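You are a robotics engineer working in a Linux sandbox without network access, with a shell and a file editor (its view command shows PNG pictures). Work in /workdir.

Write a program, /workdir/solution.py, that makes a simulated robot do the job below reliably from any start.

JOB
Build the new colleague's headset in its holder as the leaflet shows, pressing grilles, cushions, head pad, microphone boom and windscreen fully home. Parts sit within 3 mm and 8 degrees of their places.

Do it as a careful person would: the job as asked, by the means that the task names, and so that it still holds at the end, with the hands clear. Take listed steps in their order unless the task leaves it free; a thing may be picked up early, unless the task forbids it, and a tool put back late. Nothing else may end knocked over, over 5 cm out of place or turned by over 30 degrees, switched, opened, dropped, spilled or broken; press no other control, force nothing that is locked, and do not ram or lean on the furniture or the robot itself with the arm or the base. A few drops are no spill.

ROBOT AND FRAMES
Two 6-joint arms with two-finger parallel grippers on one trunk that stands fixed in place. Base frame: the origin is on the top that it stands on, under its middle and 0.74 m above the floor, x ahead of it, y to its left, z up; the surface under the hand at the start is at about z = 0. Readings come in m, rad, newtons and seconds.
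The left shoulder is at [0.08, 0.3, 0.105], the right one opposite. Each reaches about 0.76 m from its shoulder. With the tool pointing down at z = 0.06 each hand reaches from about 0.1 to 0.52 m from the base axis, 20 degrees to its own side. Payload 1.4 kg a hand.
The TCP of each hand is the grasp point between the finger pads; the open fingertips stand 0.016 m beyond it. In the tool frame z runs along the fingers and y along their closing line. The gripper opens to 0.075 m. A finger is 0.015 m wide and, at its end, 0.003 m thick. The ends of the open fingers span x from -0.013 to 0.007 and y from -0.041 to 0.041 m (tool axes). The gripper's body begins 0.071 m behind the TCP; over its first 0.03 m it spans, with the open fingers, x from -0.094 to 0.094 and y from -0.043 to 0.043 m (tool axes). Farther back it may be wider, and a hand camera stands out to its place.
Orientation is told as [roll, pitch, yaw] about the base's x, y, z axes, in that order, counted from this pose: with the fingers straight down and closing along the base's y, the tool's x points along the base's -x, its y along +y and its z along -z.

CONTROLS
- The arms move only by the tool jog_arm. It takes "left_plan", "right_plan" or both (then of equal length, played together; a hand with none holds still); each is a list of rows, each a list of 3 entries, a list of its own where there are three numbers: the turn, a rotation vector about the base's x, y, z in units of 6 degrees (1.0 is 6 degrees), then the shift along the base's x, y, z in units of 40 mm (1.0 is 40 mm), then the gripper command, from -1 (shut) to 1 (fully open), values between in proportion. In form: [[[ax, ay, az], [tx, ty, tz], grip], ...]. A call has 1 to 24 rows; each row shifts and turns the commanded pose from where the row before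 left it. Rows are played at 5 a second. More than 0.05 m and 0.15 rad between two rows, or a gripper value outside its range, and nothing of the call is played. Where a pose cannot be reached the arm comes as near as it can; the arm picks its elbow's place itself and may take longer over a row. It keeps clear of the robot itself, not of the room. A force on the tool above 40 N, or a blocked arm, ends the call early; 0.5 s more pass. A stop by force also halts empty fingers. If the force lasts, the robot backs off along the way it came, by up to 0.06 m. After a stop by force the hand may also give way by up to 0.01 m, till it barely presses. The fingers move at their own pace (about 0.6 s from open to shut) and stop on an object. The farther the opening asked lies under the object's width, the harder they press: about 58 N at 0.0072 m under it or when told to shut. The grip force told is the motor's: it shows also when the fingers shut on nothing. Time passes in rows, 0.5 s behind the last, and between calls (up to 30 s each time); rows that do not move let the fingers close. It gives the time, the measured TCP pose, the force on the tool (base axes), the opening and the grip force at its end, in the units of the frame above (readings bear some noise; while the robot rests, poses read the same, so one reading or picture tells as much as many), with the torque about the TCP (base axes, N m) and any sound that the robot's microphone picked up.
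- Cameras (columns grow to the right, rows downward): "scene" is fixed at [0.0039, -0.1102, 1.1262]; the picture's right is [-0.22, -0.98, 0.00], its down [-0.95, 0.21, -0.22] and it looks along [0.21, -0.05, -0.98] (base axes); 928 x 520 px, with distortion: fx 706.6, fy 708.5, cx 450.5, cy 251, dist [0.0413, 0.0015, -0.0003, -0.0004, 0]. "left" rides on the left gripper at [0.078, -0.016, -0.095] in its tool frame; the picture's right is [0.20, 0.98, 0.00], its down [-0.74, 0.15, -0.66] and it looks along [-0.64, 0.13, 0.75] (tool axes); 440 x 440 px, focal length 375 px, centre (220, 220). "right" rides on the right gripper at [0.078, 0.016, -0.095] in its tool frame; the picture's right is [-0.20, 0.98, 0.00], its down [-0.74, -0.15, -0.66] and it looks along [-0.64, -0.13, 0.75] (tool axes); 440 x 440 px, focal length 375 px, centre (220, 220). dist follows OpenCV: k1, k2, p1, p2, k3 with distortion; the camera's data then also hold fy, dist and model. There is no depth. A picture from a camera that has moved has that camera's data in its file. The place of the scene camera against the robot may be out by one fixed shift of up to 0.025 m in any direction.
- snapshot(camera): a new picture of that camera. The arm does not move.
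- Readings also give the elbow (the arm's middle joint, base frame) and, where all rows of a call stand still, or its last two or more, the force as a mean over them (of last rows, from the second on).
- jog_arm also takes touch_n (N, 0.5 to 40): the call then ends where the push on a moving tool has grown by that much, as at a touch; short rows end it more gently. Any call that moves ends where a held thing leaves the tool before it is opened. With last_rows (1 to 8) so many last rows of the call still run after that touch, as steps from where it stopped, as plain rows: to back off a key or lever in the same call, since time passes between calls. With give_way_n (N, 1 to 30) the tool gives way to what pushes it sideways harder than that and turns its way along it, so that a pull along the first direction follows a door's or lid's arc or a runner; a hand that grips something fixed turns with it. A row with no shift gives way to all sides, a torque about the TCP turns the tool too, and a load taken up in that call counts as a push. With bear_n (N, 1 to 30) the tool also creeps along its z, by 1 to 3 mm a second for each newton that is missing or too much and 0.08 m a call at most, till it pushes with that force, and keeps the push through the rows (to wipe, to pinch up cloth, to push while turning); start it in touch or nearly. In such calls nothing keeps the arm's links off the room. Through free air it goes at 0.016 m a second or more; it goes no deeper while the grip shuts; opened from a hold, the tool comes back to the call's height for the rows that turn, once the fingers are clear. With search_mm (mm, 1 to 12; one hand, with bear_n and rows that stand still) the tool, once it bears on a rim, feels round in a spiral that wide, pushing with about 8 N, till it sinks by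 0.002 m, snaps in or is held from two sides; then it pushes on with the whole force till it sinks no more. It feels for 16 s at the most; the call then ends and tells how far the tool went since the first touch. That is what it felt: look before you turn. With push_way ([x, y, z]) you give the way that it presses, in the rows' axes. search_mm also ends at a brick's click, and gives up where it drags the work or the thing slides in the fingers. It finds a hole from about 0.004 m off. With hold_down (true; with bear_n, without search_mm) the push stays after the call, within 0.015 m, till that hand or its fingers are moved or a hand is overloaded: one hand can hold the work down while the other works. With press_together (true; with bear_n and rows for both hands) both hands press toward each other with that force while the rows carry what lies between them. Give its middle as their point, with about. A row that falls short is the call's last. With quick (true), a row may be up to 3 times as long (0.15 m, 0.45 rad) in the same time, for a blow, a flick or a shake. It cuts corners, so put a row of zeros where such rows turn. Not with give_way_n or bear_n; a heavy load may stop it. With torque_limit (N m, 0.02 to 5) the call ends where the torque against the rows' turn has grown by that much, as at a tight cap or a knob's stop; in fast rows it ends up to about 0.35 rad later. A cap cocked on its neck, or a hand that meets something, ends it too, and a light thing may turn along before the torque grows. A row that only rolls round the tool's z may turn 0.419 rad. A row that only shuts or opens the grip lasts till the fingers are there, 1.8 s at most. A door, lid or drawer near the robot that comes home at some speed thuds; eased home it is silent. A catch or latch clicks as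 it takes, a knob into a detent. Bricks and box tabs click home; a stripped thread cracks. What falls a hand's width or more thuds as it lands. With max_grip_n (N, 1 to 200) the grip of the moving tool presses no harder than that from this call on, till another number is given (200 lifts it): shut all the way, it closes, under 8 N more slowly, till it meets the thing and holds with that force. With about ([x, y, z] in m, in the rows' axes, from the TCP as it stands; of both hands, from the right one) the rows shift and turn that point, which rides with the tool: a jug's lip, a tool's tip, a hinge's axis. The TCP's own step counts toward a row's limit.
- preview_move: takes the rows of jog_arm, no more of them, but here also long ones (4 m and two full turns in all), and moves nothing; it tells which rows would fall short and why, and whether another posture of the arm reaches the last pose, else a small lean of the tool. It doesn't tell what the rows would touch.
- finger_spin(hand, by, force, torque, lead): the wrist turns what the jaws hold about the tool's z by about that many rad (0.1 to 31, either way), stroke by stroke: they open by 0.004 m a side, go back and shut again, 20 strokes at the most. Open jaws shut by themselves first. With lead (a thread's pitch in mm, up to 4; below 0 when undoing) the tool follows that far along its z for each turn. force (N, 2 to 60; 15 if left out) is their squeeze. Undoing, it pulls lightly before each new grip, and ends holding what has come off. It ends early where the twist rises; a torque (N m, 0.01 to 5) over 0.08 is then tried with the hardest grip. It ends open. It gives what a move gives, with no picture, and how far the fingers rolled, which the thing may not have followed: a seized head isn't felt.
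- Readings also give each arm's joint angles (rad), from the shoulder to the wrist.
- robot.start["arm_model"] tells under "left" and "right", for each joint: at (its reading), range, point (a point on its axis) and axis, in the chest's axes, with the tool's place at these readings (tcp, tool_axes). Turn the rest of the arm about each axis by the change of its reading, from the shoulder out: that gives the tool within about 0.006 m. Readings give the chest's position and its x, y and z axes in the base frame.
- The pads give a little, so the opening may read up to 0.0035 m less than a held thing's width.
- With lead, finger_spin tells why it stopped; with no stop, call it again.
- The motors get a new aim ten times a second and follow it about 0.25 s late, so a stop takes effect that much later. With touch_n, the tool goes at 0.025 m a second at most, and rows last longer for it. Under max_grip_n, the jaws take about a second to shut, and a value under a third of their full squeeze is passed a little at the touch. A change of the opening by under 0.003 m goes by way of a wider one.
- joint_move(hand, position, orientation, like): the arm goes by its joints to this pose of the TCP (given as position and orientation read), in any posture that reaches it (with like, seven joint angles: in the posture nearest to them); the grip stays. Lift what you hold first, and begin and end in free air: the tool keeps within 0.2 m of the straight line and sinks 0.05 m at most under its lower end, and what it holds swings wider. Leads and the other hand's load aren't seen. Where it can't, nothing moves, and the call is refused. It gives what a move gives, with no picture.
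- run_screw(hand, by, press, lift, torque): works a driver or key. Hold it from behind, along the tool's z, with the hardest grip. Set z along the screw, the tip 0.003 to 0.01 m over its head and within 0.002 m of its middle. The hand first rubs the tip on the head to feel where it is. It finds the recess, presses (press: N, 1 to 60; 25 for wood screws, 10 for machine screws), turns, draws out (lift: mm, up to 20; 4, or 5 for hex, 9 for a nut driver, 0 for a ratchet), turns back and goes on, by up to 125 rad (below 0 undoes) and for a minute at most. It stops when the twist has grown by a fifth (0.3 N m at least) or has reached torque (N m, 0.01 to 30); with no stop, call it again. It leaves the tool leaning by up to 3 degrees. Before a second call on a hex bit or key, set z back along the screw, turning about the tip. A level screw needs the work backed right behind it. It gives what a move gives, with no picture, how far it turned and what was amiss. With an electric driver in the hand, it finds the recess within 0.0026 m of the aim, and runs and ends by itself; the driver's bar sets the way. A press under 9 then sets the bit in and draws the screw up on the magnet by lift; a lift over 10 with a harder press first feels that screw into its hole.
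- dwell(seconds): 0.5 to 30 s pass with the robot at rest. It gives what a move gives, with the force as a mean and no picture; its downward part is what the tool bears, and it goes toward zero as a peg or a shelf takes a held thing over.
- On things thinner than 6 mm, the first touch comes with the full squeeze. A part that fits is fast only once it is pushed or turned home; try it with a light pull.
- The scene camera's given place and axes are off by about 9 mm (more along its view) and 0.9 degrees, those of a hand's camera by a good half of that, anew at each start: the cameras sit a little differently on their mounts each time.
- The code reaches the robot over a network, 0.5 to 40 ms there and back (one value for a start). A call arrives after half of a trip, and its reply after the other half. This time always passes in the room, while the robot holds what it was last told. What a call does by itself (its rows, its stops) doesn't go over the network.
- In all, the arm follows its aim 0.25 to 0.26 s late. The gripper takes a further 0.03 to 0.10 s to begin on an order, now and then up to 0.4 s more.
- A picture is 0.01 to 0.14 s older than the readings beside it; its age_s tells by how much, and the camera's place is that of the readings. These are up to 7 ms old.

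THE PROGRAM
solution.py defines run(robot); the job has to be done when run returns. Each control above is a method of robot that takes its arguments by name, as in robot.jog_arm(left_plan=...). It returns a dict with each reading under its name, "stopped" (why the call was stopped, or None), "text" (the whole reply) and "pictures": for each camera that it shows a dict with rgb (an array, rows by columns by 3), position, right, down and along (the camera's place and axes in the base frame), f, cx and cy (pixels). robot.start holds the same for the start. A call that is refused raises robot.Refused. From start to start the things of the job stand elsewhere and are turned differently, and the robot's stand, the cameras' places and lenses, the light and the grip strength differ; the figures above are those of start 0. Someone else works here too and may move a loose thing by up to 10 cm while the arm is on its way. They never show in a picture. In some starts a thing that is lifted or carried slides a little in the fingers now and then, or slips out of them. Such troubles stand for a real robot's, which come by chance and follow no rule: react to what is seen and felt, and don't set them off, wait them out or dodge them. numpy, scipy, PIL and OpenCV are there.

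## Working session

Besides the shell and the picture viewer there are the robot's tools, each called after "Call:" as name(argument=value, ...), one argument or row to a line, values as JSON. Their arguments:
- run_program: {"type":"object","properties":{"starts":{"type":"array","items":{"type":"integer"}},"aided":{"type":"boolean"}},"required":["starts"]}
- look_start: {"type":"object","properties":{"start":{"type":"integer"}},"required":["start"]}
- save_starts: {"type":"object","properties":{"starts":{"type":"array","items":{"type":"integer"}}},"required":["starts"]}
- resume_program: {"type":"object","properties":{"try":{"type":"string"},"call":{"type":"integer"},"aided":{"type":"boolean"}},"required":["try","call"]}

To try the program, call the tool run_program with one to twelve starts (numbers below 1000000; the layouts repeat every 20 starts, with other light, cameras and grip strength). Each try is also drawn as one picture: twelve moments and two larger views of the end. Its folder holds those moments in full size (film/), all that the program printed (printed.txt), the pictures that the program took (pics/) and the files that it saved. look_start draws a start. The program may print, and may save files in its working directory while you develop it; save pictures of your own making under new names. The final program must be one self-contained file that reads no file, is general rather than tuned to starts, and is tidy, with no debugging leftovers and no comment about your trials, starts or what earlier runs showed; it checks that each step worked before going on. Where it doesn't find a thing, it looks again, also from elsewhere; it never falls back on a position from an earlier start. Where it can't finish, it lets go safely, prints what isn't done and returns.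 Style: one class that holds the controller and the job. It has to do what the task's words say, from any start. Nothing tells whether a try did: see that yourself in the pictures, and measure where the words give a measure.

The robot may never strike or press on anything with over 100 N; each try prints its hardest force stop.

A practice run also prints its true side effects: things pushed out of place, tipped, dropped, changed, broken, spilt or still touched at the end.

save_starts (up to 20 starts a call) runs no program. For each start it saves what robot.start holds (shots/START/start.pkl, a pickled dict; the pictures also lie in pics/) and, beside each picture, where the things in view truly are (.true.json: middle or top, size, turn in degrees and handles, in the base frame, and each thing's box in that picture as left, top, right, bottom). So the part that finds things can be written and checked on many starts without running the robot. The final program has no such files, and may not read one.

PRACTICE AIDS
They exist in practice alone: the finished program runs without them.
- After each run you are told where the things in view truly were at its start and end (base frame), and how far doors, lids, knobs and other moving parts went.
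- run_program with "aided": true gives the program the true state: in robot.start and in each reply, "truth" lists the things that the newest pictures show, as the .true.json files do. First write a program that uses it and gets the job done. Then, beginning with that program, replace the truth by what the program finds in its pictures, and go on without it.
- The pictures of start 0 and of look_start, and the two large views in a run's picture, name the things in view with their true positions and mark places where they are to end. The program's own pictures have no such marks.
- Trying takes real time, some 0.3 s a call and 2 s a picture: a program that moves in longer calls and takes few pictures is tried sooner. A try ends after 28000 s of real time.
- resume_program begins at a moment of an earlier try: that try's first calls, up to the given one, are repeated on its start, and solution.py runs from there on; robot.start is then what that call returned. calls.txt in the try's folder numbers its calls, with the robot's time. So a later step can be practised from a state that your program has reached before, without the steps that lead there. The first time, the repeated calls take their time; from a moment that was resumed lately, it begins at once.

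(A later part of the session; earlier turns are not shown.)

```bash
cd /workdir; cat src/1_geometry.py src/2_shapes.py
```

```text
"""Builds the headset in its holder, step by step as the leaflet shows."""
import re
from types import SimpleNamespace as Record

import cv2
import numpy as np
from scipy.ndimage import grey_opening
from scipy.sparse.csgraph import dijkstra
from scipy.spatial.transform import Rotation

MM = 1e-3
DEG = np.pi / 180
UP = np.array([0.0, 0.0, 1.0])
DOWN = np.diag([-1.0, 1.0, -1.0, 1.0])


# ---------------------------------------------------------------- poses (4 x 4, also stacked)

def pose(p=(0, 0, 0), R=np.eye(3)):
    p = np.asarray(p, float)
    T = np.zeros(np.broadcast_shapes(p.shape[:-1], R.shape[:-2]) + (4, 4))
    T[..., :3, :3], T[..., :3, 3], T[..., 3, 3] = R, p, 1
    return T


def turn(vector):
    vector = np.array(vector, float)
    return Rotation.from_rotvec(vector.reshape(-1, 3)).as_matrix().reshape(vector.shape + (3,))


def spun(axis, angles):
    return pose(R=turn(np.multiply.outer(angles, np.eye(3)[axis])))


def flat(x, y, yaw=0.0, z=0.0):
    return pose(np.stack(np.broadcast_arrays(x, y, z), -1)) @ spun(2, yaw)


def heading(T):
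    return np.arctan2(T[..., 1, 0], T[..., 0, 0])


def inverse(T):
    R = np.swapaxes(T[..., :3, :3], -1, -2)
    return pose(-(R @ T[..., :3, 3:])[..., 0], R)


def carry(T, points):
    return np.asarray(points, float) @ np.swapaxes(T[..., :3, :3], -1, -2) + T[..., None, :3, 3]


def shifted(T, way):
    return pose(T[..., :3, 3] + way, T[..., :3, :3])


def nudge(T, step):
    """T shifted by step[:3] and turned about its own origin by step[3:], in the outer axes."""
    return pose(T[..., :3, 3] + step[..., :3], turn(step[..., 3:]) @ T[..., :3, :3])


def step_between(A, B):
    R = B[..., :3, :3] @ np.swapaxes(A[..., :3, :3], -1, -2)
    vector = Rotation.from_matrix(R.reshape(-1, 3, 3)).as_rotvec().reshape(R.shape[:-1])
    return np.concatenate([B[..., :3, 3] - A[..., :3, 3], vector], -1)


def distance(A, B):
    return np.linalg.norm(A[..., :3, 3] - B[..., :3, 3], axis=-1)


def spread(shift, angle):
    """The covariance of a nudge with these deviations along and about the three axes."""
    return np.diag(np.square(np.r_[np.broadcast_to(shift, 3), np.broadcast_to(angle, 3)]))


# ---------------------------------------------------------------- kinematics

JOINTS = [0, 1, 3, 4, 5, 6]
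SHOULDER_OFFSET, WRIST_OFFSET, WRIST = 0.02, 0.0739, (-0.0441, 0.0, -0.1663)


def arm_model(given, chest):
    axis = np.array(given["axis"])[JOINTS]
    return Record(at=np.array(given["at"])[JOINTS], limits=np.array(given["range"])[JOINTS],
                  point=np.array(given["point"])[JOINTS] + chest, axis=axis / np.linalg.norm(axis, axis=1)[:, None],
                  tool=pose(np.add(given["tcp"], chest), Rotation.from_matrix(given["tool_axes"]).as_matrix().T))


def forward(model, q):
    """The tool's pose, a point on each joint's axis and the Jacobian at these joint angles."""
    R, t, points, axes = np.eye(3), np.zeros(np.shape(q)[:-1] + (3,)), [], []
    for point, axis, angle in zip(model.point, model.axis, np.moveaxis(q - model.at, -1, 0)):
        K = np.cross(np.eye(3), axis)
        points.append(R @ point + t)
        R = R @ (np.eye(3) + np.multiply.outer(np.sin(angle), K) + np.multiply.outer(1 - np.cos(angle), K @ K))
        axes.append(R @ axis)
        t = points[-1] - R @ point
    tool, points, axes = pose(t, R) @ model.tool, np.stack(points, -2), np.stack(axes, -2)
    jacobian = np.concatenate([np.cross(axes, tool[..., None, :3, 3] - points), axes], -1)
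    return Record(tool=tool, points=points, axes=axes, jacobian=np.swapaxes(jacobian, -1, -2))


def backward(model, T, offsets=0.0):
    """Joint readings for tool poses, and how far they stay from the joints' limits (below 0: out of reach)."""
    upper, fore = np.diff(model.point[1:4], axis=0)
    crook = model.at[1] + model.at[2] - np.arctan2(np.hypot(*fore[:2]), fore[2])
    upper, fore = np.linalg.norm(upper), np.linalg.norm(fore)
    mirror = np.diag([1, np.sign(model.axis[0, 2]), 1, 1])
    T = mirror @ shifted(T, -np.r_[model.point[0, :2], model.point[1, 2]]) @ mirror
    x, y, z = np.moveaxis(carry(T, [WRIST])[..., 0, :], -1, 0)
    yaw = np.arctan2(y, x)
    R = spun(2, -yaw) @ T
    pitch = np.arctan2(R[..., 0, 2], R[..., 2, 2]) % (2 * np.pi)
    r, z = np.hypot(x, y) - SHOULDER_OFFSET - WRIST_OFFSET * np.sin(pitch), z - WRIST_OFFSET * np.cos(pitch)
    bend = np.arccos(np.clip((r * r + z * z - upper ** 2 - fore ** 2) / (2 * upper * fore), -1, 1))
    shoulder = np.arctan2(r, z) - np.arctan2(fore * np.sin(bend), upper + fore * np.cos(bend))
    q = np.stack([yaw, shoulder, bend + crook, pitch - shoulder - bend - crook,
                  np.arccos(np.clip(R[..., 1, 2], -1, 1)), np.arctan2(R[..., 1, 0], R[..., 1, 1])], -1) - offsets
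    room = np.minimum(q - model.limits[:, 0], model.limits[:, 1] - q).min(-1)
    return q, np.minimum(room, (bend - 0.2) / 2)


# ---------------------------------------------------------------- shapes (given in mm)

# A tone is the mix of log red, green and blue that is higher inside a piece than around it.
TONES = {"dark": (-.4, -.4, -.4), "light": (.4, .4, .4), "warm": (2, 0, -2), "green": (-1, 2, -1),
         "blue": (-1.5, 0, 1.5), "red": (1.5, -1.5, 0), "orange": (1, 0, -1), "any": (0, 0, 0)}


def piece(points, tone, layer, facing=None):
    """A convex piece. Pieces of one layer merge, a higher layer hides a lower one. With facing
    (a direction and a cosine) it shows only from that side."""
    return Record(points=np.asarray(points, float) * MM, tone=tone, layer=layer, facing=facing)


def placed(shape, T, lift=0):
    return [Record(points=carry(T, p.points), tone=p.tone, layer=p.layer + lift,
                   facing=p.facing and (T[:3, :3] @ p.facing[0], p.facing[1])) for p in shape]


def box(xs, ys, zs):
    return np.array([(x, y, z) for x in xs for y in ys for z in zs], float)


def rounded_box(xs, ys, zs, radius):
    sides = box(*[(-1, 1)] * 3)
    ways = box(*[(0, 1)] * 3)[1:]
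    return np.vstack([box(xs, ys, zs) + sides * radius * (way / np.linalg.norm(way) - 1) for way in ways])


def lathe(profile, centre=(0, 0, 0), axis=2, sides=48):
    """The rings (radius, height) of a round body."""
    a = np.arange(sides) * 2 * np.pi / sides
    rings = [np.c_[r * np.cos(a), r * np.sin(a), np.full(sides, h)] for r, h in profile]
    return np.roll(np.vstack(rings), axis - 2, axis=1) + centre


def ring(radius, z=0, centre=(0, 0, 0), count=12):
    return lathe([(radius, z)], centre, sides=count)


def finger_shape(opening):
    tip = [(6, .1, 16), (-6, .1, 16), (6.2, 2.9, 16), (-6, 2, 16)]
    mid = [(7.2, 0, -11), (6.4, 7.6, -11), (-28.5, .7, -11), (-28.5, 3, -11)]
    top = [(10, 1, -38), (6.9, 18.5, -38), (-52.5, 2.7, -38), (-52.5, 10, -38)]
    root = [(14, 0, -52), (14, 21, -52), (-90, 0, -52), (-90, 10, -52)]
    return [piece((np.array(points) + (0, opening / 2 / MM, 0)) * (1, side, 1), tone, 1)
            for side in (-1, 1) for points, tone in ((tip + mid, "dark"), (mid + top, "dark"), (top + root, None))]


# The holder's frame has its origin on the table midway between the cups; x points to the band's top.
CUP = 50
BAND = np.array([(35.4, 58.2), (53.9, 69), (78.1, 77), (103.4, 80.1), (117.4, 78), (131.9, 70.8),
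                 (144.3, 58.2), (150.9, 43.8), (152.7, 30.3)])
BAND = np.r_[BAND, BAND[::-1] * (1, -1)]
PLATE_SHAPE = [piece(rounded_box((-35.7, 169.3), (-99.8, 99.8), (0, 30), 2.5), "warm", 1)]


def frame_shape():
    """The headset's band and the socket for the boom."""
    shape = [piece(box((-46.6, -25), (CUP - 7.5, CUP + 7.5), (31.1, 43.5)), "dark", 2),
             piece(lathe([(3, -46.6)], (0, CUP, 37), axis=0, sides=24), "light", 3, ((-1, 0, 0), 0.2))]
    for a, b in zip(BAND, BAND[1:]):
        across = (b - a)[::-1] * (1, -1) * 2.3 / np.linalg.norm(b - a)
        shape.append(piece([(*(p + k * across), z) for p in (a, b) for k in (-1, 1) for z in (30.4, 51.4)], "dark", 2))
    return shape


def cup_shape(side, depth):
    """A cup; depth counts the parts in it, which hide more and more of it."""
    shape = [piece(lathe([(28.8, 30), (28.8, 44.3)]), "dark", 2), piece(lathe([(25.5, 44), (25.5, 50)]), "dark", 2)]
    if depth < 3:
        shape += [piece(lathe([(25.5, 50)]), "light", 3), piece(lathe([(22.3, 50)]), "dark", 4)]
        for T in spun(2, np.arange(45, 360, 90) * DEG):
            shape += [piece(carry(T, box((18.4, 22.6), (-2.6, 2.6), (50,))), "light", 7),
                      piece(carry(T, box((15.9, 18.4), (-2.6, 2.6), (46,))), "light", 6)]
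    if depth < 2:
        x, y = (8.4, 12.4) if side > 0 else (6.9, 12.9)
        for k in (-1, 1):
            shape += [piece(box((k * x, k * (x + 3)), (-8, 8), (36.9,)), "light", 5, ((.3 * k, 0, .95), 0.8)),
                      piece(box((-5, 5), (k * y, k * (y + 3)), (36.9,)), "light", 5, ((0, .3 * k, .95), 0.8))]
        shape.append(piece(ring(3, 34.2, count=16), "green" if side > 0 else "blue", 5, (UP, 0.7)))
    return placed(shape, pose((0, side * CUP * MM, 0)))


# The cups' walls in segments, to tell which of them stand between a camera and a part.
CUP_WALLS = [piece(carry(T, box(xs, ys, (40, 50))), None, 1) for side in (-1, 1)
             for xs, ys, first, pitch in (((22.3, 25.5), (-4.5, 4.5), 0, 20), ((17.5, 22.6), (-2.6, 2.6), 45, 90))
             for T in flat(0, side * CUP, np.arange(first, 360, pitch) * DEG)]


def grille_shape():
    holes = np.vstack([ring(4.71 * k, 0, count=max(6 * k, 1)) for k in range(4)])
    return [piece(lathe([(25.6, 0), (25.5, 8.5), (23.7, 10)]), "any", 1), piece(ring(19.5, count=48), "any", 2, (-UP, 0.2))] + [
        piece(ring(1.24, 10, hole, 10), "dark", 2, (UP, 0.2)) for hole in holes]


def line(xs, y, z):
    return box(np.linspace(*xs, 6), np.atleast_1d(y), (z,))


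HOLDER_MARKS = [("pale", box((60, 90, 120), (-35, 0, 35), (30,))),
                ("dark", np.r_[ring(22, 46, (0, CUP, 0), 8), ring(22, 46, (0, -CUP, 0), 8)]),
                ("thing", line((-25, 155), (-90, 90), 30)), ("pale", box((-25, -10, 5, 20), (-8, 8), (30,))),
                ("near dark", np.c_[BAND, np.full(len(BAND), 42)]),
                ("not thing", np.r_[line((-25, 155), (-125, 125), 0), box((-65,), (-80, -40, 0, 80), (0,))])]

# The leaflet's frame has its origin at the middle of its lower edge; x points behind it.
LEAFLET_FACE = spun(1, 30 * DEG)
LEAFLET_SHAPE = [piece(carry(LEAFLET_FACE, box((0, 2), (-210, 210), (0, 305))), "any", 1)]
LEAFLET_MARKS = [(colour, carry(LEAFLET_FACE, box((0,), ys, zs))) for colour, ys, zs in (
    ("pale", np.linspace(-150, 150, 6), (20, 45, 100, 200)), ("pale", (-195,), (15, 40, 70, 110, 170, 240)),
    ("pale", (195,), (15, 40, 70, 110, 170, 240)), ("not pale", (-228, 228), (10, 30, 60, 100, 150)))]
LEAFLET_MARKS.append(("table", box((-18,), (-200, -175, -150, -125, 125, 150, 175, 200), (0,))))


PADS, TIPS = np.array([0, 0, 0.012]), np.array([0, 0, 0.016])
RAKE_TILTS = np.radians([-30, 0, 20, 32, 42, 49, 54, 58, 61])
TILTS = np.radians([0, 8, -8, 16, -16, 24, -24, 31])


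def part_kind(name, size, shape, marks, pinch, width, yaws=(0,), spins=(0,), sides=(0,), lying=False):
    """A kind of part. Its frame lies at the middle of its foot, or on its axis (x) where it lies on its side.
    marks: the colours that give it away; pinch: where the fingers' ends take it; width: how wide it is there;
    yaws: the turns that look different; spins: the turns about its axis that change nothing;
    sides: the turns of the hand from which it may be taken."""
    size = np.array(size) * MM
    raised = np.outer(4 * np.cos(TILTS) + 6 * abs(np.sin(TILTS)) - 4, UP)
    grips = pose((pinch + raised) * MM) @ spun(2, np.radians(sides))[:, None] @ spun(1, -TILTS) @ DOWN @ pose(-PADS)
    return Record(name=name, size=size, shape=shape, marks=marks, grips=grips.reshape(-1, 4, 4), width=width * MM,
                  caught=np.array([width - 5, width + 1.5]) * MM, wide=min(width + 22, 75) * MM, ajar=(1.12 * width + 1.1) * MM,
                  pinch=np.array(pinch) * MM, hull=np.vstack([p.points for p in shape]),
                  yaws=np.radians(yaws), spins=spun(0 if lying else 2, np.radians(spins)), lying=lying,
                  round=size[0] == size[1], rest=size[2] / 2 * lying, nose=size * (lying / 2, 0, 0),
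                  middle=pose((0, 0, size[2] / 2 * (not lying))), hover=(size[2] + 0.03) * UP,
                  core=pose((pinch[0] * MM, 0, 0) if lying else (0, 0, size[2] / 2)))


ANY_TURN, HALF_TURN, ANY_ROLL = range(0, 360, 10), (0, 180), range(-60, 61, 10)
BOARD = part_kind(
    "radio board", (24, 16, 11),
    [piece(box((-12, 12), (-8, 8), (0, 2)), "green", 1), piece(box((-7.35, 7.35), (-5.75, 5.75), (2, 10.6)), "green", 1),
     piece(box((-7.35, 7.35), (-5.75, 5.75), (10.6,)), "light", 2, (UP, 0.1)),
     piece(box((-12, 12), (-8, 8), (0,)), "any", 2, (-UP, 0.1))],
    [("green", ring(4, 8)), ("table", ring(24))], (-2, 0, 10), 12, range(0, 180, 20), HALF_TURN)
BATTERY = part_kind(
    "battery", (25, 13, 11), [piece(rounded_box((-12.5, 12.5), (-6.5, 6.5), (0, 11), 1.5), "blue", 1)],
    [("blue", ring(4, 7)), ("table", ring(24))], (-2, 0, 10), 13, range(0, 180, 20), HALF_TURN)
SPEAKER = part_kind(
    "speaker", (36, 36, 11),
    [piece(lathe([(18, .9), (18, 9.3), (17.5, 11)]), "any", 1), piece(ring(15.6, 11.2, count=48), "orange", 2, (UP, 0.1)),
     piece(ring(17.2, count=48), "any", 2, (-UP, 0.1))],
    [("orange", np.r_[ring(6, 11), ring(12, 11)]), ("not orange", ring(20, 11)), ("table", ring(31))],
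    (0, 0, 10), 36, spins=ANY_TURN)
GRILLE = part_kind(
    "grille", (51, 51, 10), grille_shape(),
    [("grey", ring(20, 10)), ("table", ring(37)), ("thing", ring(8, 10)), ("not orange", ring(8, 10))],
    (0, 0, 7.5), 51, range(0, 60, 15), ANY_TURN)
CUSHION = part_kind(
    "cushion", (58, 58, 26),
    [piece(lathe([(28.7, 0), (29, 4), (29, 18), (28.3, 22), (25.7, 25), (22, 26)]), "dark", 1),
     piece(ring(26, count=48), "any", 2, (-UP, 0.2))],
    [("dark", ring(22, 20)), ("table", ring(47)), ("not dark", ring(36))], (0, 0, 14), 58, spins=ANY_TURN)
PAD = part_kind(
    "head pad", (52, 23, 24),
    [piece(box((-25.6, 25.6), (0, 11.5), (21.5, 24)), "any", 2), piece(box((-25.6, 25.6), (8.4, 11.5), (1, 24)), "any", 2),
     piece(box((-25.6, 25.6), (0, 11.5), (24,)), "any", 3, (UP, 0.1)),
     piece(rounded_box((-26, 26), (-11.5, 2.5), (0, 23.6), 3.6), "red", 2)],
    [("red", line((-20, 20), -6, 22)), ("not red", line((-20, 20), 6, 24)), ("thing", line((-20, 20), 6, 24)),
     ("table", np.r_[line((-24, 24), (-30, 30), 0), box((-42, 42), (-8, 8), (0,))])], (0, 0, 13), 23, ANY_TURN, sides=HALF_TURN)
BOOM = part_kind(
    "microphone boom", (129, 12, 12),
    [piece(lathe([(1.7, 50.4), (1.7, 61.3), (0.6, 63.7)], axis=0, sides=16), "warm", 1),
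     piece(lathe([(3.8, 22.4), (5.9, 26.2), (5.9, 50.4)], axis=0, sides=24), "dark", 2),
     piece(lathe([(3.1, -43.3), (3.1, 22.4)], axis=0, sides=16), "warm", 2),
     piece(lathe([(4.1, -66.4), (6, -64), (6, -46.3), (4, -43.3)], axis=0, sides=24), "warm", 2)],
    [("dark", line((29, 47), 0, 0)), ("table", line((-60, 50), (-17, 17), -3)), ("near thing", line((-60, 10), 0, 0)),
     ("not dark", line((-60, -44), 0, 2)), ("table", box((-78, 76), (-4, 4), (-3,)))],
    (34, 0, 0.5), 12, range(0, 360, 5), ANY_ROLL, HALF_TURN, lying=True)
WINDSCREEN = part_kind(
    "windscreen", (30, 23, 23),
    [piece(lathe([(3.2, -15), (6.8, -13), (9.4, -10), (10.8, -6), (11.2, -1), (10.8, 5), (10.5, 10), (8.8, 14.2)],
                 axis=0, sides=32), "orange", 1),
     piece(lathe([(6, 14.2)], axis=0, sides=24), "dark", 2, ((1, 0, 0), 0.25))],
    [("orange", ring(6, 2)), ("not orange", ring(20)), ("table", ring(29, -8))],
    (0, 0, -2), 22.5, range(0, 360, 30), ANY_ROLL, HALF_TURN, lying=True)
KINDS = (BOARD, BATTERY, SPEAKER, GRILLE, CUSHION, PAD, BOOM, WINDSCREEN)

# What tells how a part lies: the colours at points on it, and the way that these face (None: every way).
BOARD.faces = [("green", ring(3, 5), None)]
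BATTERY.faces = [("blue", line((-8, 8), 0, 5.5), None), ("not plain", line((-8, 8), 0, 11), UP), ("plain", line((-8, 8), 0, 0), -UP),
                 *[("plain", line((-8, 8), 6.5 * k, 5.5), (0, k, 0)) for k in (-1, 1)]]
SPEAKER.faces = [("thing", ring(12, 5), None), ("orange", ring(10, 11), UP), ("not orange", ring(10), -UP)]
GRILLE.faces = [("thing", ring(18, 5), None), ("not dark", ring(21, 10), UP), ("not dark", ring(22), -UP),
                ("not orange", ring(8, 5), None)]
CUSHION.faces = [("dark", ring(20, 18), None)]
PAD.faces = [("red", line((-20, 20), -11.5, 12), (0, -1, 0)), ("not red", line((-20, 20), 11.5, 12), (0, 1, 0)),
             ("red", line((-20, 20), -5, 24), UP), ("not red", line((-20, 20), 6, 24), UP), ("red", line((-20, 20), -5, 0), -UP)]
BOOM.faces = [("dark", line((29, 47), 0, 0), None), ("not dark", line((-60, -48), 0, 0), None)]
WINDSCREEN.faces = [("orange", line((-8, 8), 0, 0), None)]


def slant(kind, T):
    """By how much a part at T is tipped from the way it should lie."""
    return np.arccos(np.clip(np.hypot(T[..., 0, 0], T[..., 1, 0]) if kind.lying else T[..., 2, 2], -1, 1))


def lies_flat(kind, T):
    return slant(kind, T) < 0.2 and abs(T[2, 3] - kind.rest) < 0.008


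def grips_anyhow(kind, T):
    """For each way in which the fingers may close on a part that lies anyhow at T: its width, the grips and their cost,
    which is low for a deep, upright grip from which the hand can turn the part right."""
    ways = np.roll(ring(1, count=24), int(kind.lying), 1) if kind.round or kind.lying else np.r_[np.eye(3), -np.eye(3)]
    heights, tilts = np.arange(0, 0.007, 0.002), np.radians(np.arange(-48, 49, 6))
    for way in ways[abs(ways @ T[2, :3]) < 0.6]:
        x, y, z = T[:3, :3] @ way
        level = pose((T @ kind.core)[:3, 3]) @ spun(2, np.arctan2(-x, y)) @ spun(0, np.arcsin(z))
        tools = level @ pose(np.outer(heights, UP))[:, None] @ spun(1, tilts) @ DOWN @ pose(-PADS)
        after = slant(kind, spun(1, tilts)[:, None, None] @ DOWN @ inverse(tools) @ T).min(0)
        cost = 2 * after + 1 + tools[..., 2, 2] + 50 * heights[:, None] + abs(z)
        yield kind.width if kind.round or kind.lying else kind.size @ abs(way), (inverse(T) @ tools).reshape(-1, 4, 4), cost.ravel()


def step(kind, place, stroke, forces, poke=None, yaw=0, way=-UP, lean=45, leeway=20, wobble=0):
    """place, yaw: a part's seat in the holder's frame; stroke, way: how far and which way it goes in; forces: the
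    pushes (N) to try in turn; lean: how far the hand may lean there; leeway: how far the part may have slid in the
    fingers; wobble: by how much a stuck part is rocked. Parts that snap in have a poke: where on them the
    fingertips can press, and how far apart."""
    x, y, z = np.array(place) * MM
    return Record(kind=kind, seat=flat(x, y, yaw * DEG, z), stroke=stroke * MM, way=np.array(way, float), forces=forces,
                  snaps=poke is not None, poke=poke and np.array(poke) * MM, lean=lean * DEG, leeway=leeway * MM,
                  wobble=wobble * DEG)


GENTLY, FIRMLY = (0, 2, 4), (0, 3, 6, 9, 12, 15, 18, 21)
STEPS = [*[step(kind, (0, y, 34), 3, GENTLY, yaw=90, lean=12, leeway=3) for kind, y in ((BOARD, CUP), (BATTERY, -CUP))],
         *[step(SPEAKER, (0, y, 46), 4, GENTLY, lean=26) for y in (CUP, -CUP)],
         *[step(GRILLE, (0, y, 50), 7, FIRMLY, (0, 0, 10, 6)) for y in (CUP, -CUP)],
         *[step(CUSHION, (0, y, 44.3), 16, FIRMLY, (0, 0, 26, 42)) for y in (CUP, -CUP)],
         step(PAD, (147.2, 0, 32), 19.5, FIRMLY, (0, 5, 24, 4), yaw=-90),
         step(BOOM, (-97.2, CUP, 37), 13.5, FIRMLY, (-71, 0, -4, 2), way=(1, 0, 0), lean=62),
         step(WINDSCREEN, (-159, CUP, 37), 20, (0, 3, 5, *[7] * 5, *[10] * 6), (-19, 0, -4, 2), way=(1, 0, 0), wobble=4.5)]


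# ---------------------------------------------------------------- room taken by things

def solid(T, size, rounding=0.0):
    """A box around T whose upright edges are rounded."""
    return Record(back=inverse(T), half=np.array(size) / 2 - (rounding, rounding, 0), rounding=rounding)


TRUNK = [solid(pose(), (0.11, 0.11, 0.16), 0.055), solid(pose((-0.04, 0, 0.3)), (0.14, 0.07, 0.5))]
FOOT_PLATE = np.array([80, 205, 6])

# The headset's frame in detail, in the holder's frame: walls, posts and floors of the cups, the socket and the band.
FRAME_SOLIDS = [solid(T @ pose((x * MM, 0, 0)), np.multiply(size, MM), rounding * MM) for side in (-1, 1)
                for x, size, rounding, angles in ((23.9, (3.2, 9, 100), 0, range(0, 360, 20)), (0, (66, 66, 74), 33, [0]),
                                                  (27, (3.6, 10, 88), 0, range(0, 360, 20)), (20, (5, 5, 100), 0, range(45, 360, 90)))
                for T in flat(0, side * CUP * MM, np.radians(angles))]
FRAME_SOLIDS += [solid(pose((-0.036, CUP * MM, 0)), (0.022, 0.015, 0.087))]
FRAME_SOLIDS += [solid(flat(*(a + b) / 2, np.arctan2(*(b - a)[::-1])), (np.linalg.norm(b - a), 0.005, 0.103))
                 for a, b in zip(BAND * MM, BAND[1:] * MM)]


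def part_solid(kind, T):
    return solid(T @ kind.middle, kind.size, kind.size[0] / 2 * kind.round)


def gaps(solids, points):
    """The distance of each point from the nearest solid."""
    least = np.full(points.shape[:-1], 1.0)
    for s in solids:
        x, y, z = np.moveaxis(abs(points @ s.back[:3, :3].T + s.back[:3, 3]) - s.half, -1, 0)
        side = np.hypot(np.maximum(x, 0), np.maximum(y, 0)) + np.minimum(np.maximum(x, y), 0) - s.rounding
        least = np.minimum(least, np.hypot(np.maximum(side, 0), np.maximum(z, 0)) + np.minimum(np.maximum(side, z), 0))
    return least


def hand_balls(side, opening):
    """Balls (x, y, z, radius) in the tool's frame: those of the fingers, and those of the rest of the hand."""
    rows = ((4.5, -4.5, 2, 14.5, 1.5), (4.5, -10, 3, 9, 2), (4, -15, 4, 3, 2.4), (3.5, -20, 4, -4, 2.8), (3, -25, 5, -11, 3.4),
            (2, -31, 4, -18, 4.6), (2, -36, 5, -26, 6), (1, -45, 4, -35, 8), (0, -56, 4, -45, 10))
    finger = np.array([(x, radius + opening / 2 / MM, z, radius) for front, back, count, z, thick in rows
                       for x, radius in np.linspace((front, thick), (back, max(1.5, thick / 2)), count)]) * MM
    body = [(x, y, -78, 22) for x in (-78, -44, -10) for y in (-24, 24)]
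    body += [(78, 16 * side, -95, 27), (35, 8 * side, -112, 14), (-44, 0, -120, 40), (-44, 0, -165, 40)]
    return np.r_[finger, finger * (1, -1, 1, 1)], np.array(body) * MM


def link_balls(points):
    """Balls along an arm's links, from the foot to the wrist, given the points on its joints' axes."""
    centres = [points[..., a, :] * (1 - t) + points[..., a + 1, :] * t
               for a, ts in ((0, (-0.7, 0)), (1, (0, 0.2, 0.4, 0.6, 0.8)), (2, (0, 0.25, 0.5, 0.75)), (3, (0, 1))) for t in ts]
    return np.stack(centres, -2), np.array([42, 48, 52, 35, 35, 35, 40, 50, 45, 42, 42, 45, 42]) * MM


def arm_balls(model, side, q):
    """Centres and radii of the balls that make up a whole arm, the fingers as one."""
    state, body = forward(model, q), np.r_[hand_balls(side, 0)[1], [(-0.015, 0, -0.025, 0.05)]]
    links, radii = link_balls(state.points)
    return np.r_[links, carry(state.tool, body[:, :3])], np.r_[radii, body[:, 3]]


def part_balls(kind):
    radius = kind.size[1:].min() / 2
    spans = [np.linspace(-1, 1, int(np.ceil(half / radius))) * (half - radius) for half in kind.size / 2]
    centres = carry(kind.middle, box(*spans))
    return np.c_[centres, np.full(len(centres), radius)]
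```

```bash
cd /workdir; cat src/3_pictures.py
```

```text
# ---------------------------------------------------------------- pictures

def view_of(picture):
    axes = Rotation.from_matrix(np.c_[picture["right"], picture["down"], picture["along"]]).as_matrix()
    rgb = picture["rgb"].astype(np.float32)
    return Record(rgb=rgb, f=np.array([picture["f"], picture.get("fy", picture["f"])]),
                  centre=np.array([picture["cx"], picture["cy"]]) - 0.5, k=picture.get("dist", [0])[0],
                  camera=pose(picture["position"], axes), hidden=np.zeros(rgb.shape[:2], bool), colours=None)


def pixels(view, points):
    """Pixels of points given in the camera's frame."""
    u = points[..., :2] / np.maximum(points[..., 2:], 0.01)
    return u * (1 + view.k * np.minimum((u * u).sum(-1, keepdims=True), 1)) * view.f + view.centre


def grown(mask, by):
    return cv2.dilate(mask.astype(np.uint8), np.ones((2 * by + 1,) * 2, np.uint8)) > 0


def paint(view, shape, T):
    """Per pixel the highest layer of a shape that stands at T in the camera's frame."""
    image = np.zeros(view.hidden.shape, np.uint8)
    for p in sorted(shape, key=lambda p: p.layer):
        seen = carry(T, p.points)
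        if seen[:, 2].max() > 0.01:
            uv = np.clip(pixels(view, seen), -3000, 3000)
            cv2.fillConvexPoly(image, cv2.convexHull(np.int32(np.round(uv * 16))), int(p.layer), shift=4)
    return image


def colours(view):
    """Masks of the colours in a picture, judged against the bluish table around each pixel."""
    if view.colours is None:
        r, g, b = np.log(cv2.GaussianBlur(view.rgb, (0, 0), 0.7) + 6).transpose(2, 0, 1)
        mix = np.dstack([r - b, g - (r + b) / 2, (r + g + b) / 3])
        some = mix[::4, ::4][mix[::4, ::4, 2] >= min(3.9, mix[::4, ::4, 2].max())]
        table = np.median(some[some[:, 0] <= np.percentile(some[:, 0], 15)], 0)
        small = cv2.resize(mix - table, None, fx=0.25, fy=0.25, interpolation=cv2.INTER_AREA).astype(np.float32)
        around = np.zeros_like(small)
        for tolerance in (0.12, 0.07, 0.07, 0.07):
            weight = (abs(small - around) < (tolerance, 0.07, 0.7)).all(2).astype(np.float32)
            near, far = ([cv2.GaussianBlur(v, (0, 0), blur) for v in (small * weight[..., None], weight)] for blur in (4, 15))
            around = (near[0] + 0.05 * far[0]) / (near[1] + 0.05 * far[1] + 1e-5)[..., None]
        warm, green, light = (mix - table - cv2.resize(around, mix.shape[1::-1])).transpose(2, 0, 1)
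        masks = {"table": (abs(warm) < 0.11) & (abs(green) < 0.08) & (light > -0.7),
                 "green": green > 0.15, "blue": warm < -0.2, "dark": light < -0.4,
                 "orange": (warm > 0.65) & (green > -0.12 - 0.1 * warm), "red": (warm > 0.5) & (green < -0.12 - 0.1 * warm),
                 "grey": (warm > 0.11) & (warm < 0.55) & (abs(green) < 0.12) & (abs(light + 0.1) < 0.5),
                 "pale": (warm > 0.15) & (warm < 0.75) & (abs(green) < 0.12) & (light > -0.55)}
        masks["thing"], masks["plain"] = ~masks["table"], ~grown(~masks["blue"], 2)
        masks["blue"] = ~grown(~grown(masks["blue"], 3), 3)
        view.colours = {**masks, **{"not " + k: ~v for k, v in masks.items()},
                        **{"near " + k: grown(masks[k], 1) for k in ("dark", "thing")}}
    return view.colours


def shows(view, colour, points):
    """For points in the base frame: 1 where the picture has this colour, 0 where not, NaN where it can't tell."""
    seen = (points - view.camera[:3, 3]) @ view.camera[:3, :3]
    uv = np.round(pixels(view, seen)).astype(int)
    u, v = np.moveaxis(np.clip(uv, 0, np.array(view.hidden.shape[::-1]) - 1), -1, 0)
    blind = (u != uv[..., 0]) | (v != uv[..., 1]) | (seen[..., 2] < 0.03) | view.hidden[v, u]
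    return np.where(blind, np.nan, colours(view)[colour][v, u])


def match(view, marks, places, least, unseen=0.5, top=0.0):
    """How well a picture shows marks at places (rows of x, y, z, yaw); what falls under least gets 0.
    What should lie around a thing is, behind it, looked for over its top."""
    score, live, eye = np.ones(len(places)), np.arange(len(places)), view.camera[:3, 3]
    for colour, points in marks:
        x, y, z, yaw = places[live].T[..., None]
        c, s, (px, py, pz) = np.cos(yaw), np.sin(yaw), points.T * MM
        px, py = c * px - s * py, s * px + c * py
        if top and colour.startswith(("table", "not")):
            pz = np.where(px * (x - eye[0]) + py * (y - eye[1]) > 0, top, pz)
        seen = shows(view, colour, np.stack([x + px, y + py, z + pz], -1))
        share = np.nan_to_num(seen, nan=unseen).mean(1)
        score[live] *= np.nan_to_num(seen, nan=0.85).mean(1) ** 2 if colour == "table" else share
        live = live[score[live] >= least]
    return score * (score >= least)


def peaks(places, score, radius):
    """The separate best places, each as the mean of the nearly as good ones around it, with its score."""
    places, score, found = places[score > 0], score[score > 0], []
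    while len(score):
        best = score.argmax()
        off = places - places[best]
        off[:, 3] = (off[:, 3] + np.pi) % (2 * np.pi) - np.pi
        near = np.hypot(*off[:, :2].T) < radius
        x, y, z, yaw = places[best] + off[near & (score > 0.9 * score[best]) & (abs(off[:, 3]) < 0.4)].mean(0)
        found.append((flat(x, y, yaw, z), score[best]))
        places, score = places[~near], score[~near]
    return found


def spot(view, marks, cells, yaws, least, z=0.0, top=0.0):
    """The poses where a picture shows these marks. The first mark is looked for over the given cells."""
    colour, points = marks[0]
    key = points.mean(0) * MM
    cells = cells[shows(view, "thing" if len(yaws) == 1 else colour, cells + (z + key[2]) * UP + (
        points[0] * MM - key) * (len(yaws) == 1)) == 1]
    places = (cells[:, None] - carry(spun(2, yaws), [key * (1, 1, 0)])[:, 0] + z * UP).reshape(-1, 3)
    places = np.c_[places, np.tile(yaws, len(cells))]
    return peaks(places, match(view, marks, places, least, top=top), 0.035)


def spot_parts(view, kind, cells, least):
    long = kind.size[0] > 2 * kind.size[1]
    if long:
        cells = cells[np.nansum(shows(view, "table", cells[:, None] + ring(32, count=4) * MM), 1) >= 2]
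    return spot(view, kind.marks, cells, kind.yaws if long else np.zeros(1), least, kind.rest, kind.size[2] - kind.rest)


# ---------------------------------------------------------------- fitting outlines

AROUND = np.r_[[(0, 0, 0)], ring(3.5, count=6)] * MM


def outline(view, shape, T):
    """Visible points on the outlines of a shape at T in the camera's frame, with their outward normals."""
    eye = inverse(T)[:3, 3]
    shape = [p for p in shape if p.facing is None or
             np.dot(p.facing[0], eye - p.points[0]) > p.facing[1] * np.linalg.norm(eye - p.points[0])]
    found = [np.zeros((0, 9))]
    for p in shape:
        seen = carry(T, p.points)
        if p.tone is None or seen[:, 2].min() < 0.015:
            continue
        uv = pixels(view, seen)
        a = cv2.convexHull(uv.astype(np.float32), returnPoints=False).ravel()
        b = np.roll(a, -1)
        run = uv[b] - uv[a]
        length = np.hypot(*run.T) + 1e-9
        ends = np.cumsum(length)
        s = np.arange(1.5, min(ends[-1], 4000) * (ends[-1] > 10), 3)
        k = np.searchsorted(ends, s)
        t = 1 - (ends[k] - s) / length[k]
        t = (t * seen[a[k], 2] / (t * seen[a[k], 2] + (1 - t) * seen[b[k], 2]))[:, None]
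        found.append(np.c_[p.points[a[k]] * (1 - t) + p.points[b[k]] * t, run[k, ::-1] * (1, -1) / length[k, None],
                           np.tile((*TONES[p.tone], p.layer), (len(k), 1))])
    found = np.vstack(found)
    uv = pixels(view, carry(T, found[:, :3]))
    inside = ((uv > 4) & (uv < np.array(view.hidden.shape[::-1]) - 5)).all(1)
    found, uv, layers = found[inside], uv[inside], paint(view, shape, T)
    inner, outer = (tuple(np.int32(np.round(uv + side * found[:, 3:5])).T[::-1]) for side in (-1, 2))
    found = found[(layers[inner] <= found[:, 8]) & (layers[outer] < found[:, 8]) & ~view.hidden[inner]]
    return Record(points=found[:, :3], normal=found[:, 3:5], tone=found[:, 5:8])


def nearest_edges(view, uv, edge, width):
    """For each outline point the offset along its normal to the likeliest edge in the picture, and its worth."""
    reach = int(np.clip(2.5 * width, 3, 30))
    s = np.arange(-2 * reach - 5, 2 * reach + 6) / 2
    across = (uv[:, None] + s[None, :, None] * edge.normal[:, None]).astype(np.float32)
    along = (edge.normal[:, None, ::-1] * (1, -1)).astype(np.float32)
    colour = sum(cv2.remap(view.rgb, across + k * along, None, cv2.INTER_LINEAR, borderMode=cv2.BORDER_REPLICATE)
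                 for k in (-1, 0, 1)) / 3
    glossy = (edge.tone == TONES["blue"]).all(1)
    colour[glossy] = grey_opening(colour[glossy], (1, 9, 1))  # wipes out thin highlights
    tone = np.einsum("nsc,nc->ns", np.log(colour + 10), edge.tone)
    gate = np.where(edge.tone.any(1)[:, None], np.clip((tone[:, :-10] - tone[:, 10:]) / 0.2, 0, 1), 0.7)
    level = (colour[:, :-10] + colour[:, 10:]).mean(2) / 2 + 25
    slope, s = np.linalg.norm(colour[:, 6:-4] - colour[:, 4:-6], axis=2) / level, s[6:-6]
    left, mid, right = slope[:, :-2], slope[:, 1:-1], slope[:, 2:]
    worth = (mid >= left) * (mid > right) * gate[:, 1:-1] * mid ** 2 / (mid ** 2 + 0.12 ** 2)
    best = (worth * np.sqrt(mid) * np.exp(-0.5 * (s / width) ** 2)).argmax(1)
    left, mid, right, worth = (v[np.arange(len(best)), best] for v in (left, mid, right, worth))
    return s[best] + np.clip(0.25 * (right - left) / np.maximum(2 * mid - left - right, 1e-6), -.5, .5), worth


def fit(view, shape, guess, prior, start, widths):
    """Fits a shape's outline to a picture, in the camera's frame. prior is the covariance of a nudge of guess,
    widths are the rounds' search widths in pixels. Gives the pose, what the picture tells of it and the
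    share of the outline that lies on edges."""
    T, stiffness = start, np.linalg.inv(prior)
    for width in widths:
        edge = outline(view, shape, T)
        if len(edge.points) < 12:
            return Record(pose=T, information=np.zeros((6, 6)), support=0.0, count=0, surprise=0.0)
        lever = edge.points @ T[:3, :3].T
        seen = lever + T[:3, 3]
        across = edge.normal * view.f / seen[:, 2:]
        pull = np.c_[across, -(across * seen[:, :2]).sum(1) / seen[:, 2]]
        J = np.c_[pull, np.cross(lever, pull)]
        offset, worth = nearest_edges(view, pixels(view, seen), edge, width)
        away, step = step_between(guess, T), np.zeros(6)
        for scale in (width, 0.7 * width, 0.5 * width):
            weight = worth / (1 + ((offset - J @ step) / scale) ** 2) ** 2 / (2 + width ** 2)
            information = J.T @ (J * weight[:, None])
            step = np.linalg.solve(information + stiffness, J.T @ (weight * offset) - stiffness @ away)
        T = nudge(T, step)
    hit = worth * np.exp(-0.5 * ((offset - J @ step) / 0.8) ** 2)
    return Record(pose=T, information=information, support=hit.sum() / (len(hit) + 8), count=len(hit),
                  surprise=(away + step) @ stiffness @ (away + step))


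def edge_doubt(view, shape, T):
    """The covariance that edges lying a little off give to the fitted pose of a shape near T."""
    points = carry(T, np.vstack([p.points for p in shape]))
    ray, radius = points.mean(0), np.linalg.norm(np.ptp(points, axis=0)) / 3
    share = 0.3 * np.linalg.norm(ray) / view.f[0] / radius
    return spread(0.00015, share) + np.outer(*[np.r_[ray * share, 0, 0, 0]] * 2)


def best_fit(view, shape, guess, prior, starts, first_width):
    """The best fit from several starting poses."""
    widths = np.geomspace(max(first_width, 2), 1.3, 3 + int(first_width / 3))
    found = max((fit(view, shape, guess, prior, start, widths) for start in starts), key=lambda f: f.support)
    return fit(view, shape, guess, prior, found.pose, (1.2, 1.2))


def free_fit(view, shape, T, doubt, first_width):
    """Fits a shape near T in the base frame, where the covariance doubt is given too."""
    back = inverse(view.camera)
    axes = np.kron(np.eye(2), back[:3, :3])
    return best_fit(view, shape, back @ T, axes @ doubt @ axes.T, [back @ T], first_width)


def laid_flat(view, T, height):
    """A pose in the camera's frame as the level pose at this height that looks the same."""
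    T, eye = view.camera @ T, view.camera[:3, 3]
    return flat(*(eye + (T[:3, 3] - eye) * (height - eye[2]) / (T[2, 3] - eye[2]))[:2], heading(T), height)


def fit_part(view, kind, T):
    """Fits a part that was spotted at T, whichever way it is turned. Its score also asks for table around it."""
    def tried(start):
        found = free_fit(view, kind.shape, start, spread((0.006, 0.006, 0.004), (0.03, 0.03, 0.3)),
                         0.004 * view.f[0] / distance(view.camera, T))
        body = paint(view, kind.shape, found.pose) > 0
        around = grown(body, 4) & ~grown(body, 2) & ~view.hidden
        table, apart = (colours(view)[c][around].sum() / (around.sum() + 1) for c in ("table", "not " + kind.marks[0][0]))
        found.score = found.support * apart * (1 + table) / 2 * (found.count + 8) / (found.count + 20)
        found.shown = np.isfinite(shows(view, "table", carry(view.camera @ found.pose, part_balls(kind)[:, :3]))).mean()
        found.shown *= (body & ~view.hidden).sum() / (body.sum() + 1)
        return found

    fits = [tried(T @ spun(2, yaw)) for yaw in ([0] if kind.size[0] > 2 * kind.size[1] else kind.yaws)]
    best = max(fits, key=lambda f: f.score)
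    if 0.12 < best.support < 0.55:
        fits += map(tried, shifted(laid_flat(view, best.pose, kind.rest), 2 * AROUND))
    return max(fits, key=lambda f: f.score)


# ---------------------------------------------------------------- parts that lie anyhow

def spot_blobs(view, kind, cells):
    marks = [(kind.faces[0][0], ring(min(0.3 * kind.size[1] / MM, 7), 8)), ("table", ring(kind.size[0] / 2 / MM + 14))]
    return spot(view, marks, cells, [0], 0.4)


def edge_map(view, known):
    """By the direction of its normal (in eight steps) and by pixel: whether an edge runs near, other than known ones."""
    rgb = cv2.GaussianBlur(view.rgb, (0, 0), 0.8)
    dy, dx = np.gradient(rgb, axis=(0, 1)) / (rgb.mean(2, keepdims=True) + 25)
    slope = ((dx + 1j * dy) ** 2).sum(2)
    worth = abs(slope) / (abs(slope) + 0.06 ** 2) * ~known
    maps = [cv2.blur(cv2.dilate(worth * np.maximum(np.cos(np.angle(slope) - k * np.pi / 4), 0) ** 3, np.ones((6, 6))), (3, 3))
            for k in range(8)]
    return np.pad(np.where(view.hidden, 0.4, maps), ((0, 0), (1, 1), (1, 1)), constant_values=0.4)


def coloured_cells(views, kind, cells):
    """Those cells around which two or more views show a part's colour."""
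    count, hits = np.zeros((2, len(cells)))
    for view in views:
        seen = shows(view, kind.faces[0][0], cells[:, None] + ring(0.38 * kind.size[1], count=6) @ view.camera[:3, :3].T)
        count, hits = count + np.isfinite(seen).sum(1), hits + np.nansum(seen, 1)
    return cells[(count > 8) & (hits > count * (0.2 if kind is PAD else 0.6))]


def attitudes(kind):
    """Turns about a part's core: those that give its outline all its looks, and those that leave these much the same."""
    pitch, flips = min(15, 0.5 / kind.size[0]), spun(1, np.radians(HALF_TURN))
    axes = np.vstack([spun(2, np.linspace(0, np.pi * (2 if rise else 1), 1 + int((360 if rise else 180) * np.cos(rise) / pitch),
                                          endpoint=False)) @ spun(1, -rise) for rise in np.radians(np.arange(0, 91, pitch))])
    if kind.lying:
        return (axes[:, None] @ flips).reshape(-1, 4, 4), flips
    if kind.round:
        return axes @ spun(1, np.pi / 2), (flips[:, None] @ spun(2, kind.yaws)).reshape(-1, 4, 4)
    return ((axes[:, None] @ spun(0, np.radians([0, 30, 60]))).reshape(-1, 4, 4),
            (flips[:, None] @ spun(0, np.radians([0, 90, 180, 270]))).reshape(-1, 4, 4))


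def rough_poses(views, kind, cells):
    """Poses of a part's core, at some of these cells, whose outline lies on edges in all views; the best first."""
    hull = [piece(carry(inverse(kind.core), kind.hull) / MM, "any", 1)]
    turns, found = attitudes(kind)[0], []
    scores = np.ones((len(turns), len(cells)), np.float32)
    for view in views:
        back, bare = inverse(view.camera), Record(**{**vars(view), "hidden": np.zeros_like(view.hidden)})
        seen = carry(back, cells).astype(np.float32)
        middle = np.average(seen, 0, np.isfinite(shows(view, "table", cells)) + 1e-9)
        for score, R in zip(scores, back[:3, :3] @ turns[:, :3, :3]):
            edge = outline(bare, hull, pose(middle, R))
            some = np.linspace(0, len(edge.points), 20 * (len(edge.points) > 0), endpoint=False).astype(int)
            way = np.round(np.arctan2(*edge.normal[some].T[::-1]) * 8 / np.pi).astype(int) % 8
            uv = np.clip(pixels(view, seen[:, None] + np.float32(edge.points[some] @ R.T)) + 1.5, 0, len(view.rgb) + 1).astype(int)
            score *= view.edges[way, uv[..., 1], uv[..., 0]].sum(1) / 20 + 0.1
    best = np.argpartition(-scores, min(600, scores.size - 1), None)[:600]
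    for turn_number, cell in zip(*np.unravel_index(best[(-scores.flat[best]).argsort()], scores.shape)):
        T = shifted(turns[turn_number], cells[cell])
        near = [other for other in found if distance(T, other) < 0.015]
        if len(near) < 4 and all(np.linalg.norm(step_between(T, other) * (60, 60, 60, 2, 2, 2)) > 1 for other in near):
            found.append(T)
    return found


def likeness(view, kind, T):
    """The share of the points on a part at T that show their due colours, on the face where it is least."""
    shares = [1.0]
    for colour, points, facing in kind.faces:
        points = carry(T, points * MM)
        toward = view.camera[:3, 3] - points.mean(0)
        if facing is None or T[:3, :3] @ facing @ toward > 0.4 * np.linalg.norm(toward):
            shares.append(np.nan_to_num(shows(view, colour, points), nan=0.8).mean())
    return min(shares)


def fit_in_views(views, kind, T):
    """Fits a part near T to several views at once. Its score counts how much more of its outline agrees than chance gives."""
    for width in (6, 3):
        doubt, fits = spread(0.0007 * width, 0.03 * width), []
        for view in views:
            fits.append(free_fit(view, kind.shape, T, doubt, width))
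            axes = np.kron(np.eye(2), view.camera[:3, :3])
            doubt = np.linalg.inv(np.linalg.inv(doubt) + axes @ fits[-1].information @ axes.T) + spread(0.0015, 0.02)
            T = view.camera @ fits[-1].pose
    score = sum(f.count * (f.support * (0.2 + 0.8 * likeness(view, kind, view.camera @ f.pose)) - 0.22) for f, view in zip(fits, views))
    return Record(kind=kind, pose=T, score=score, sure=True)
```

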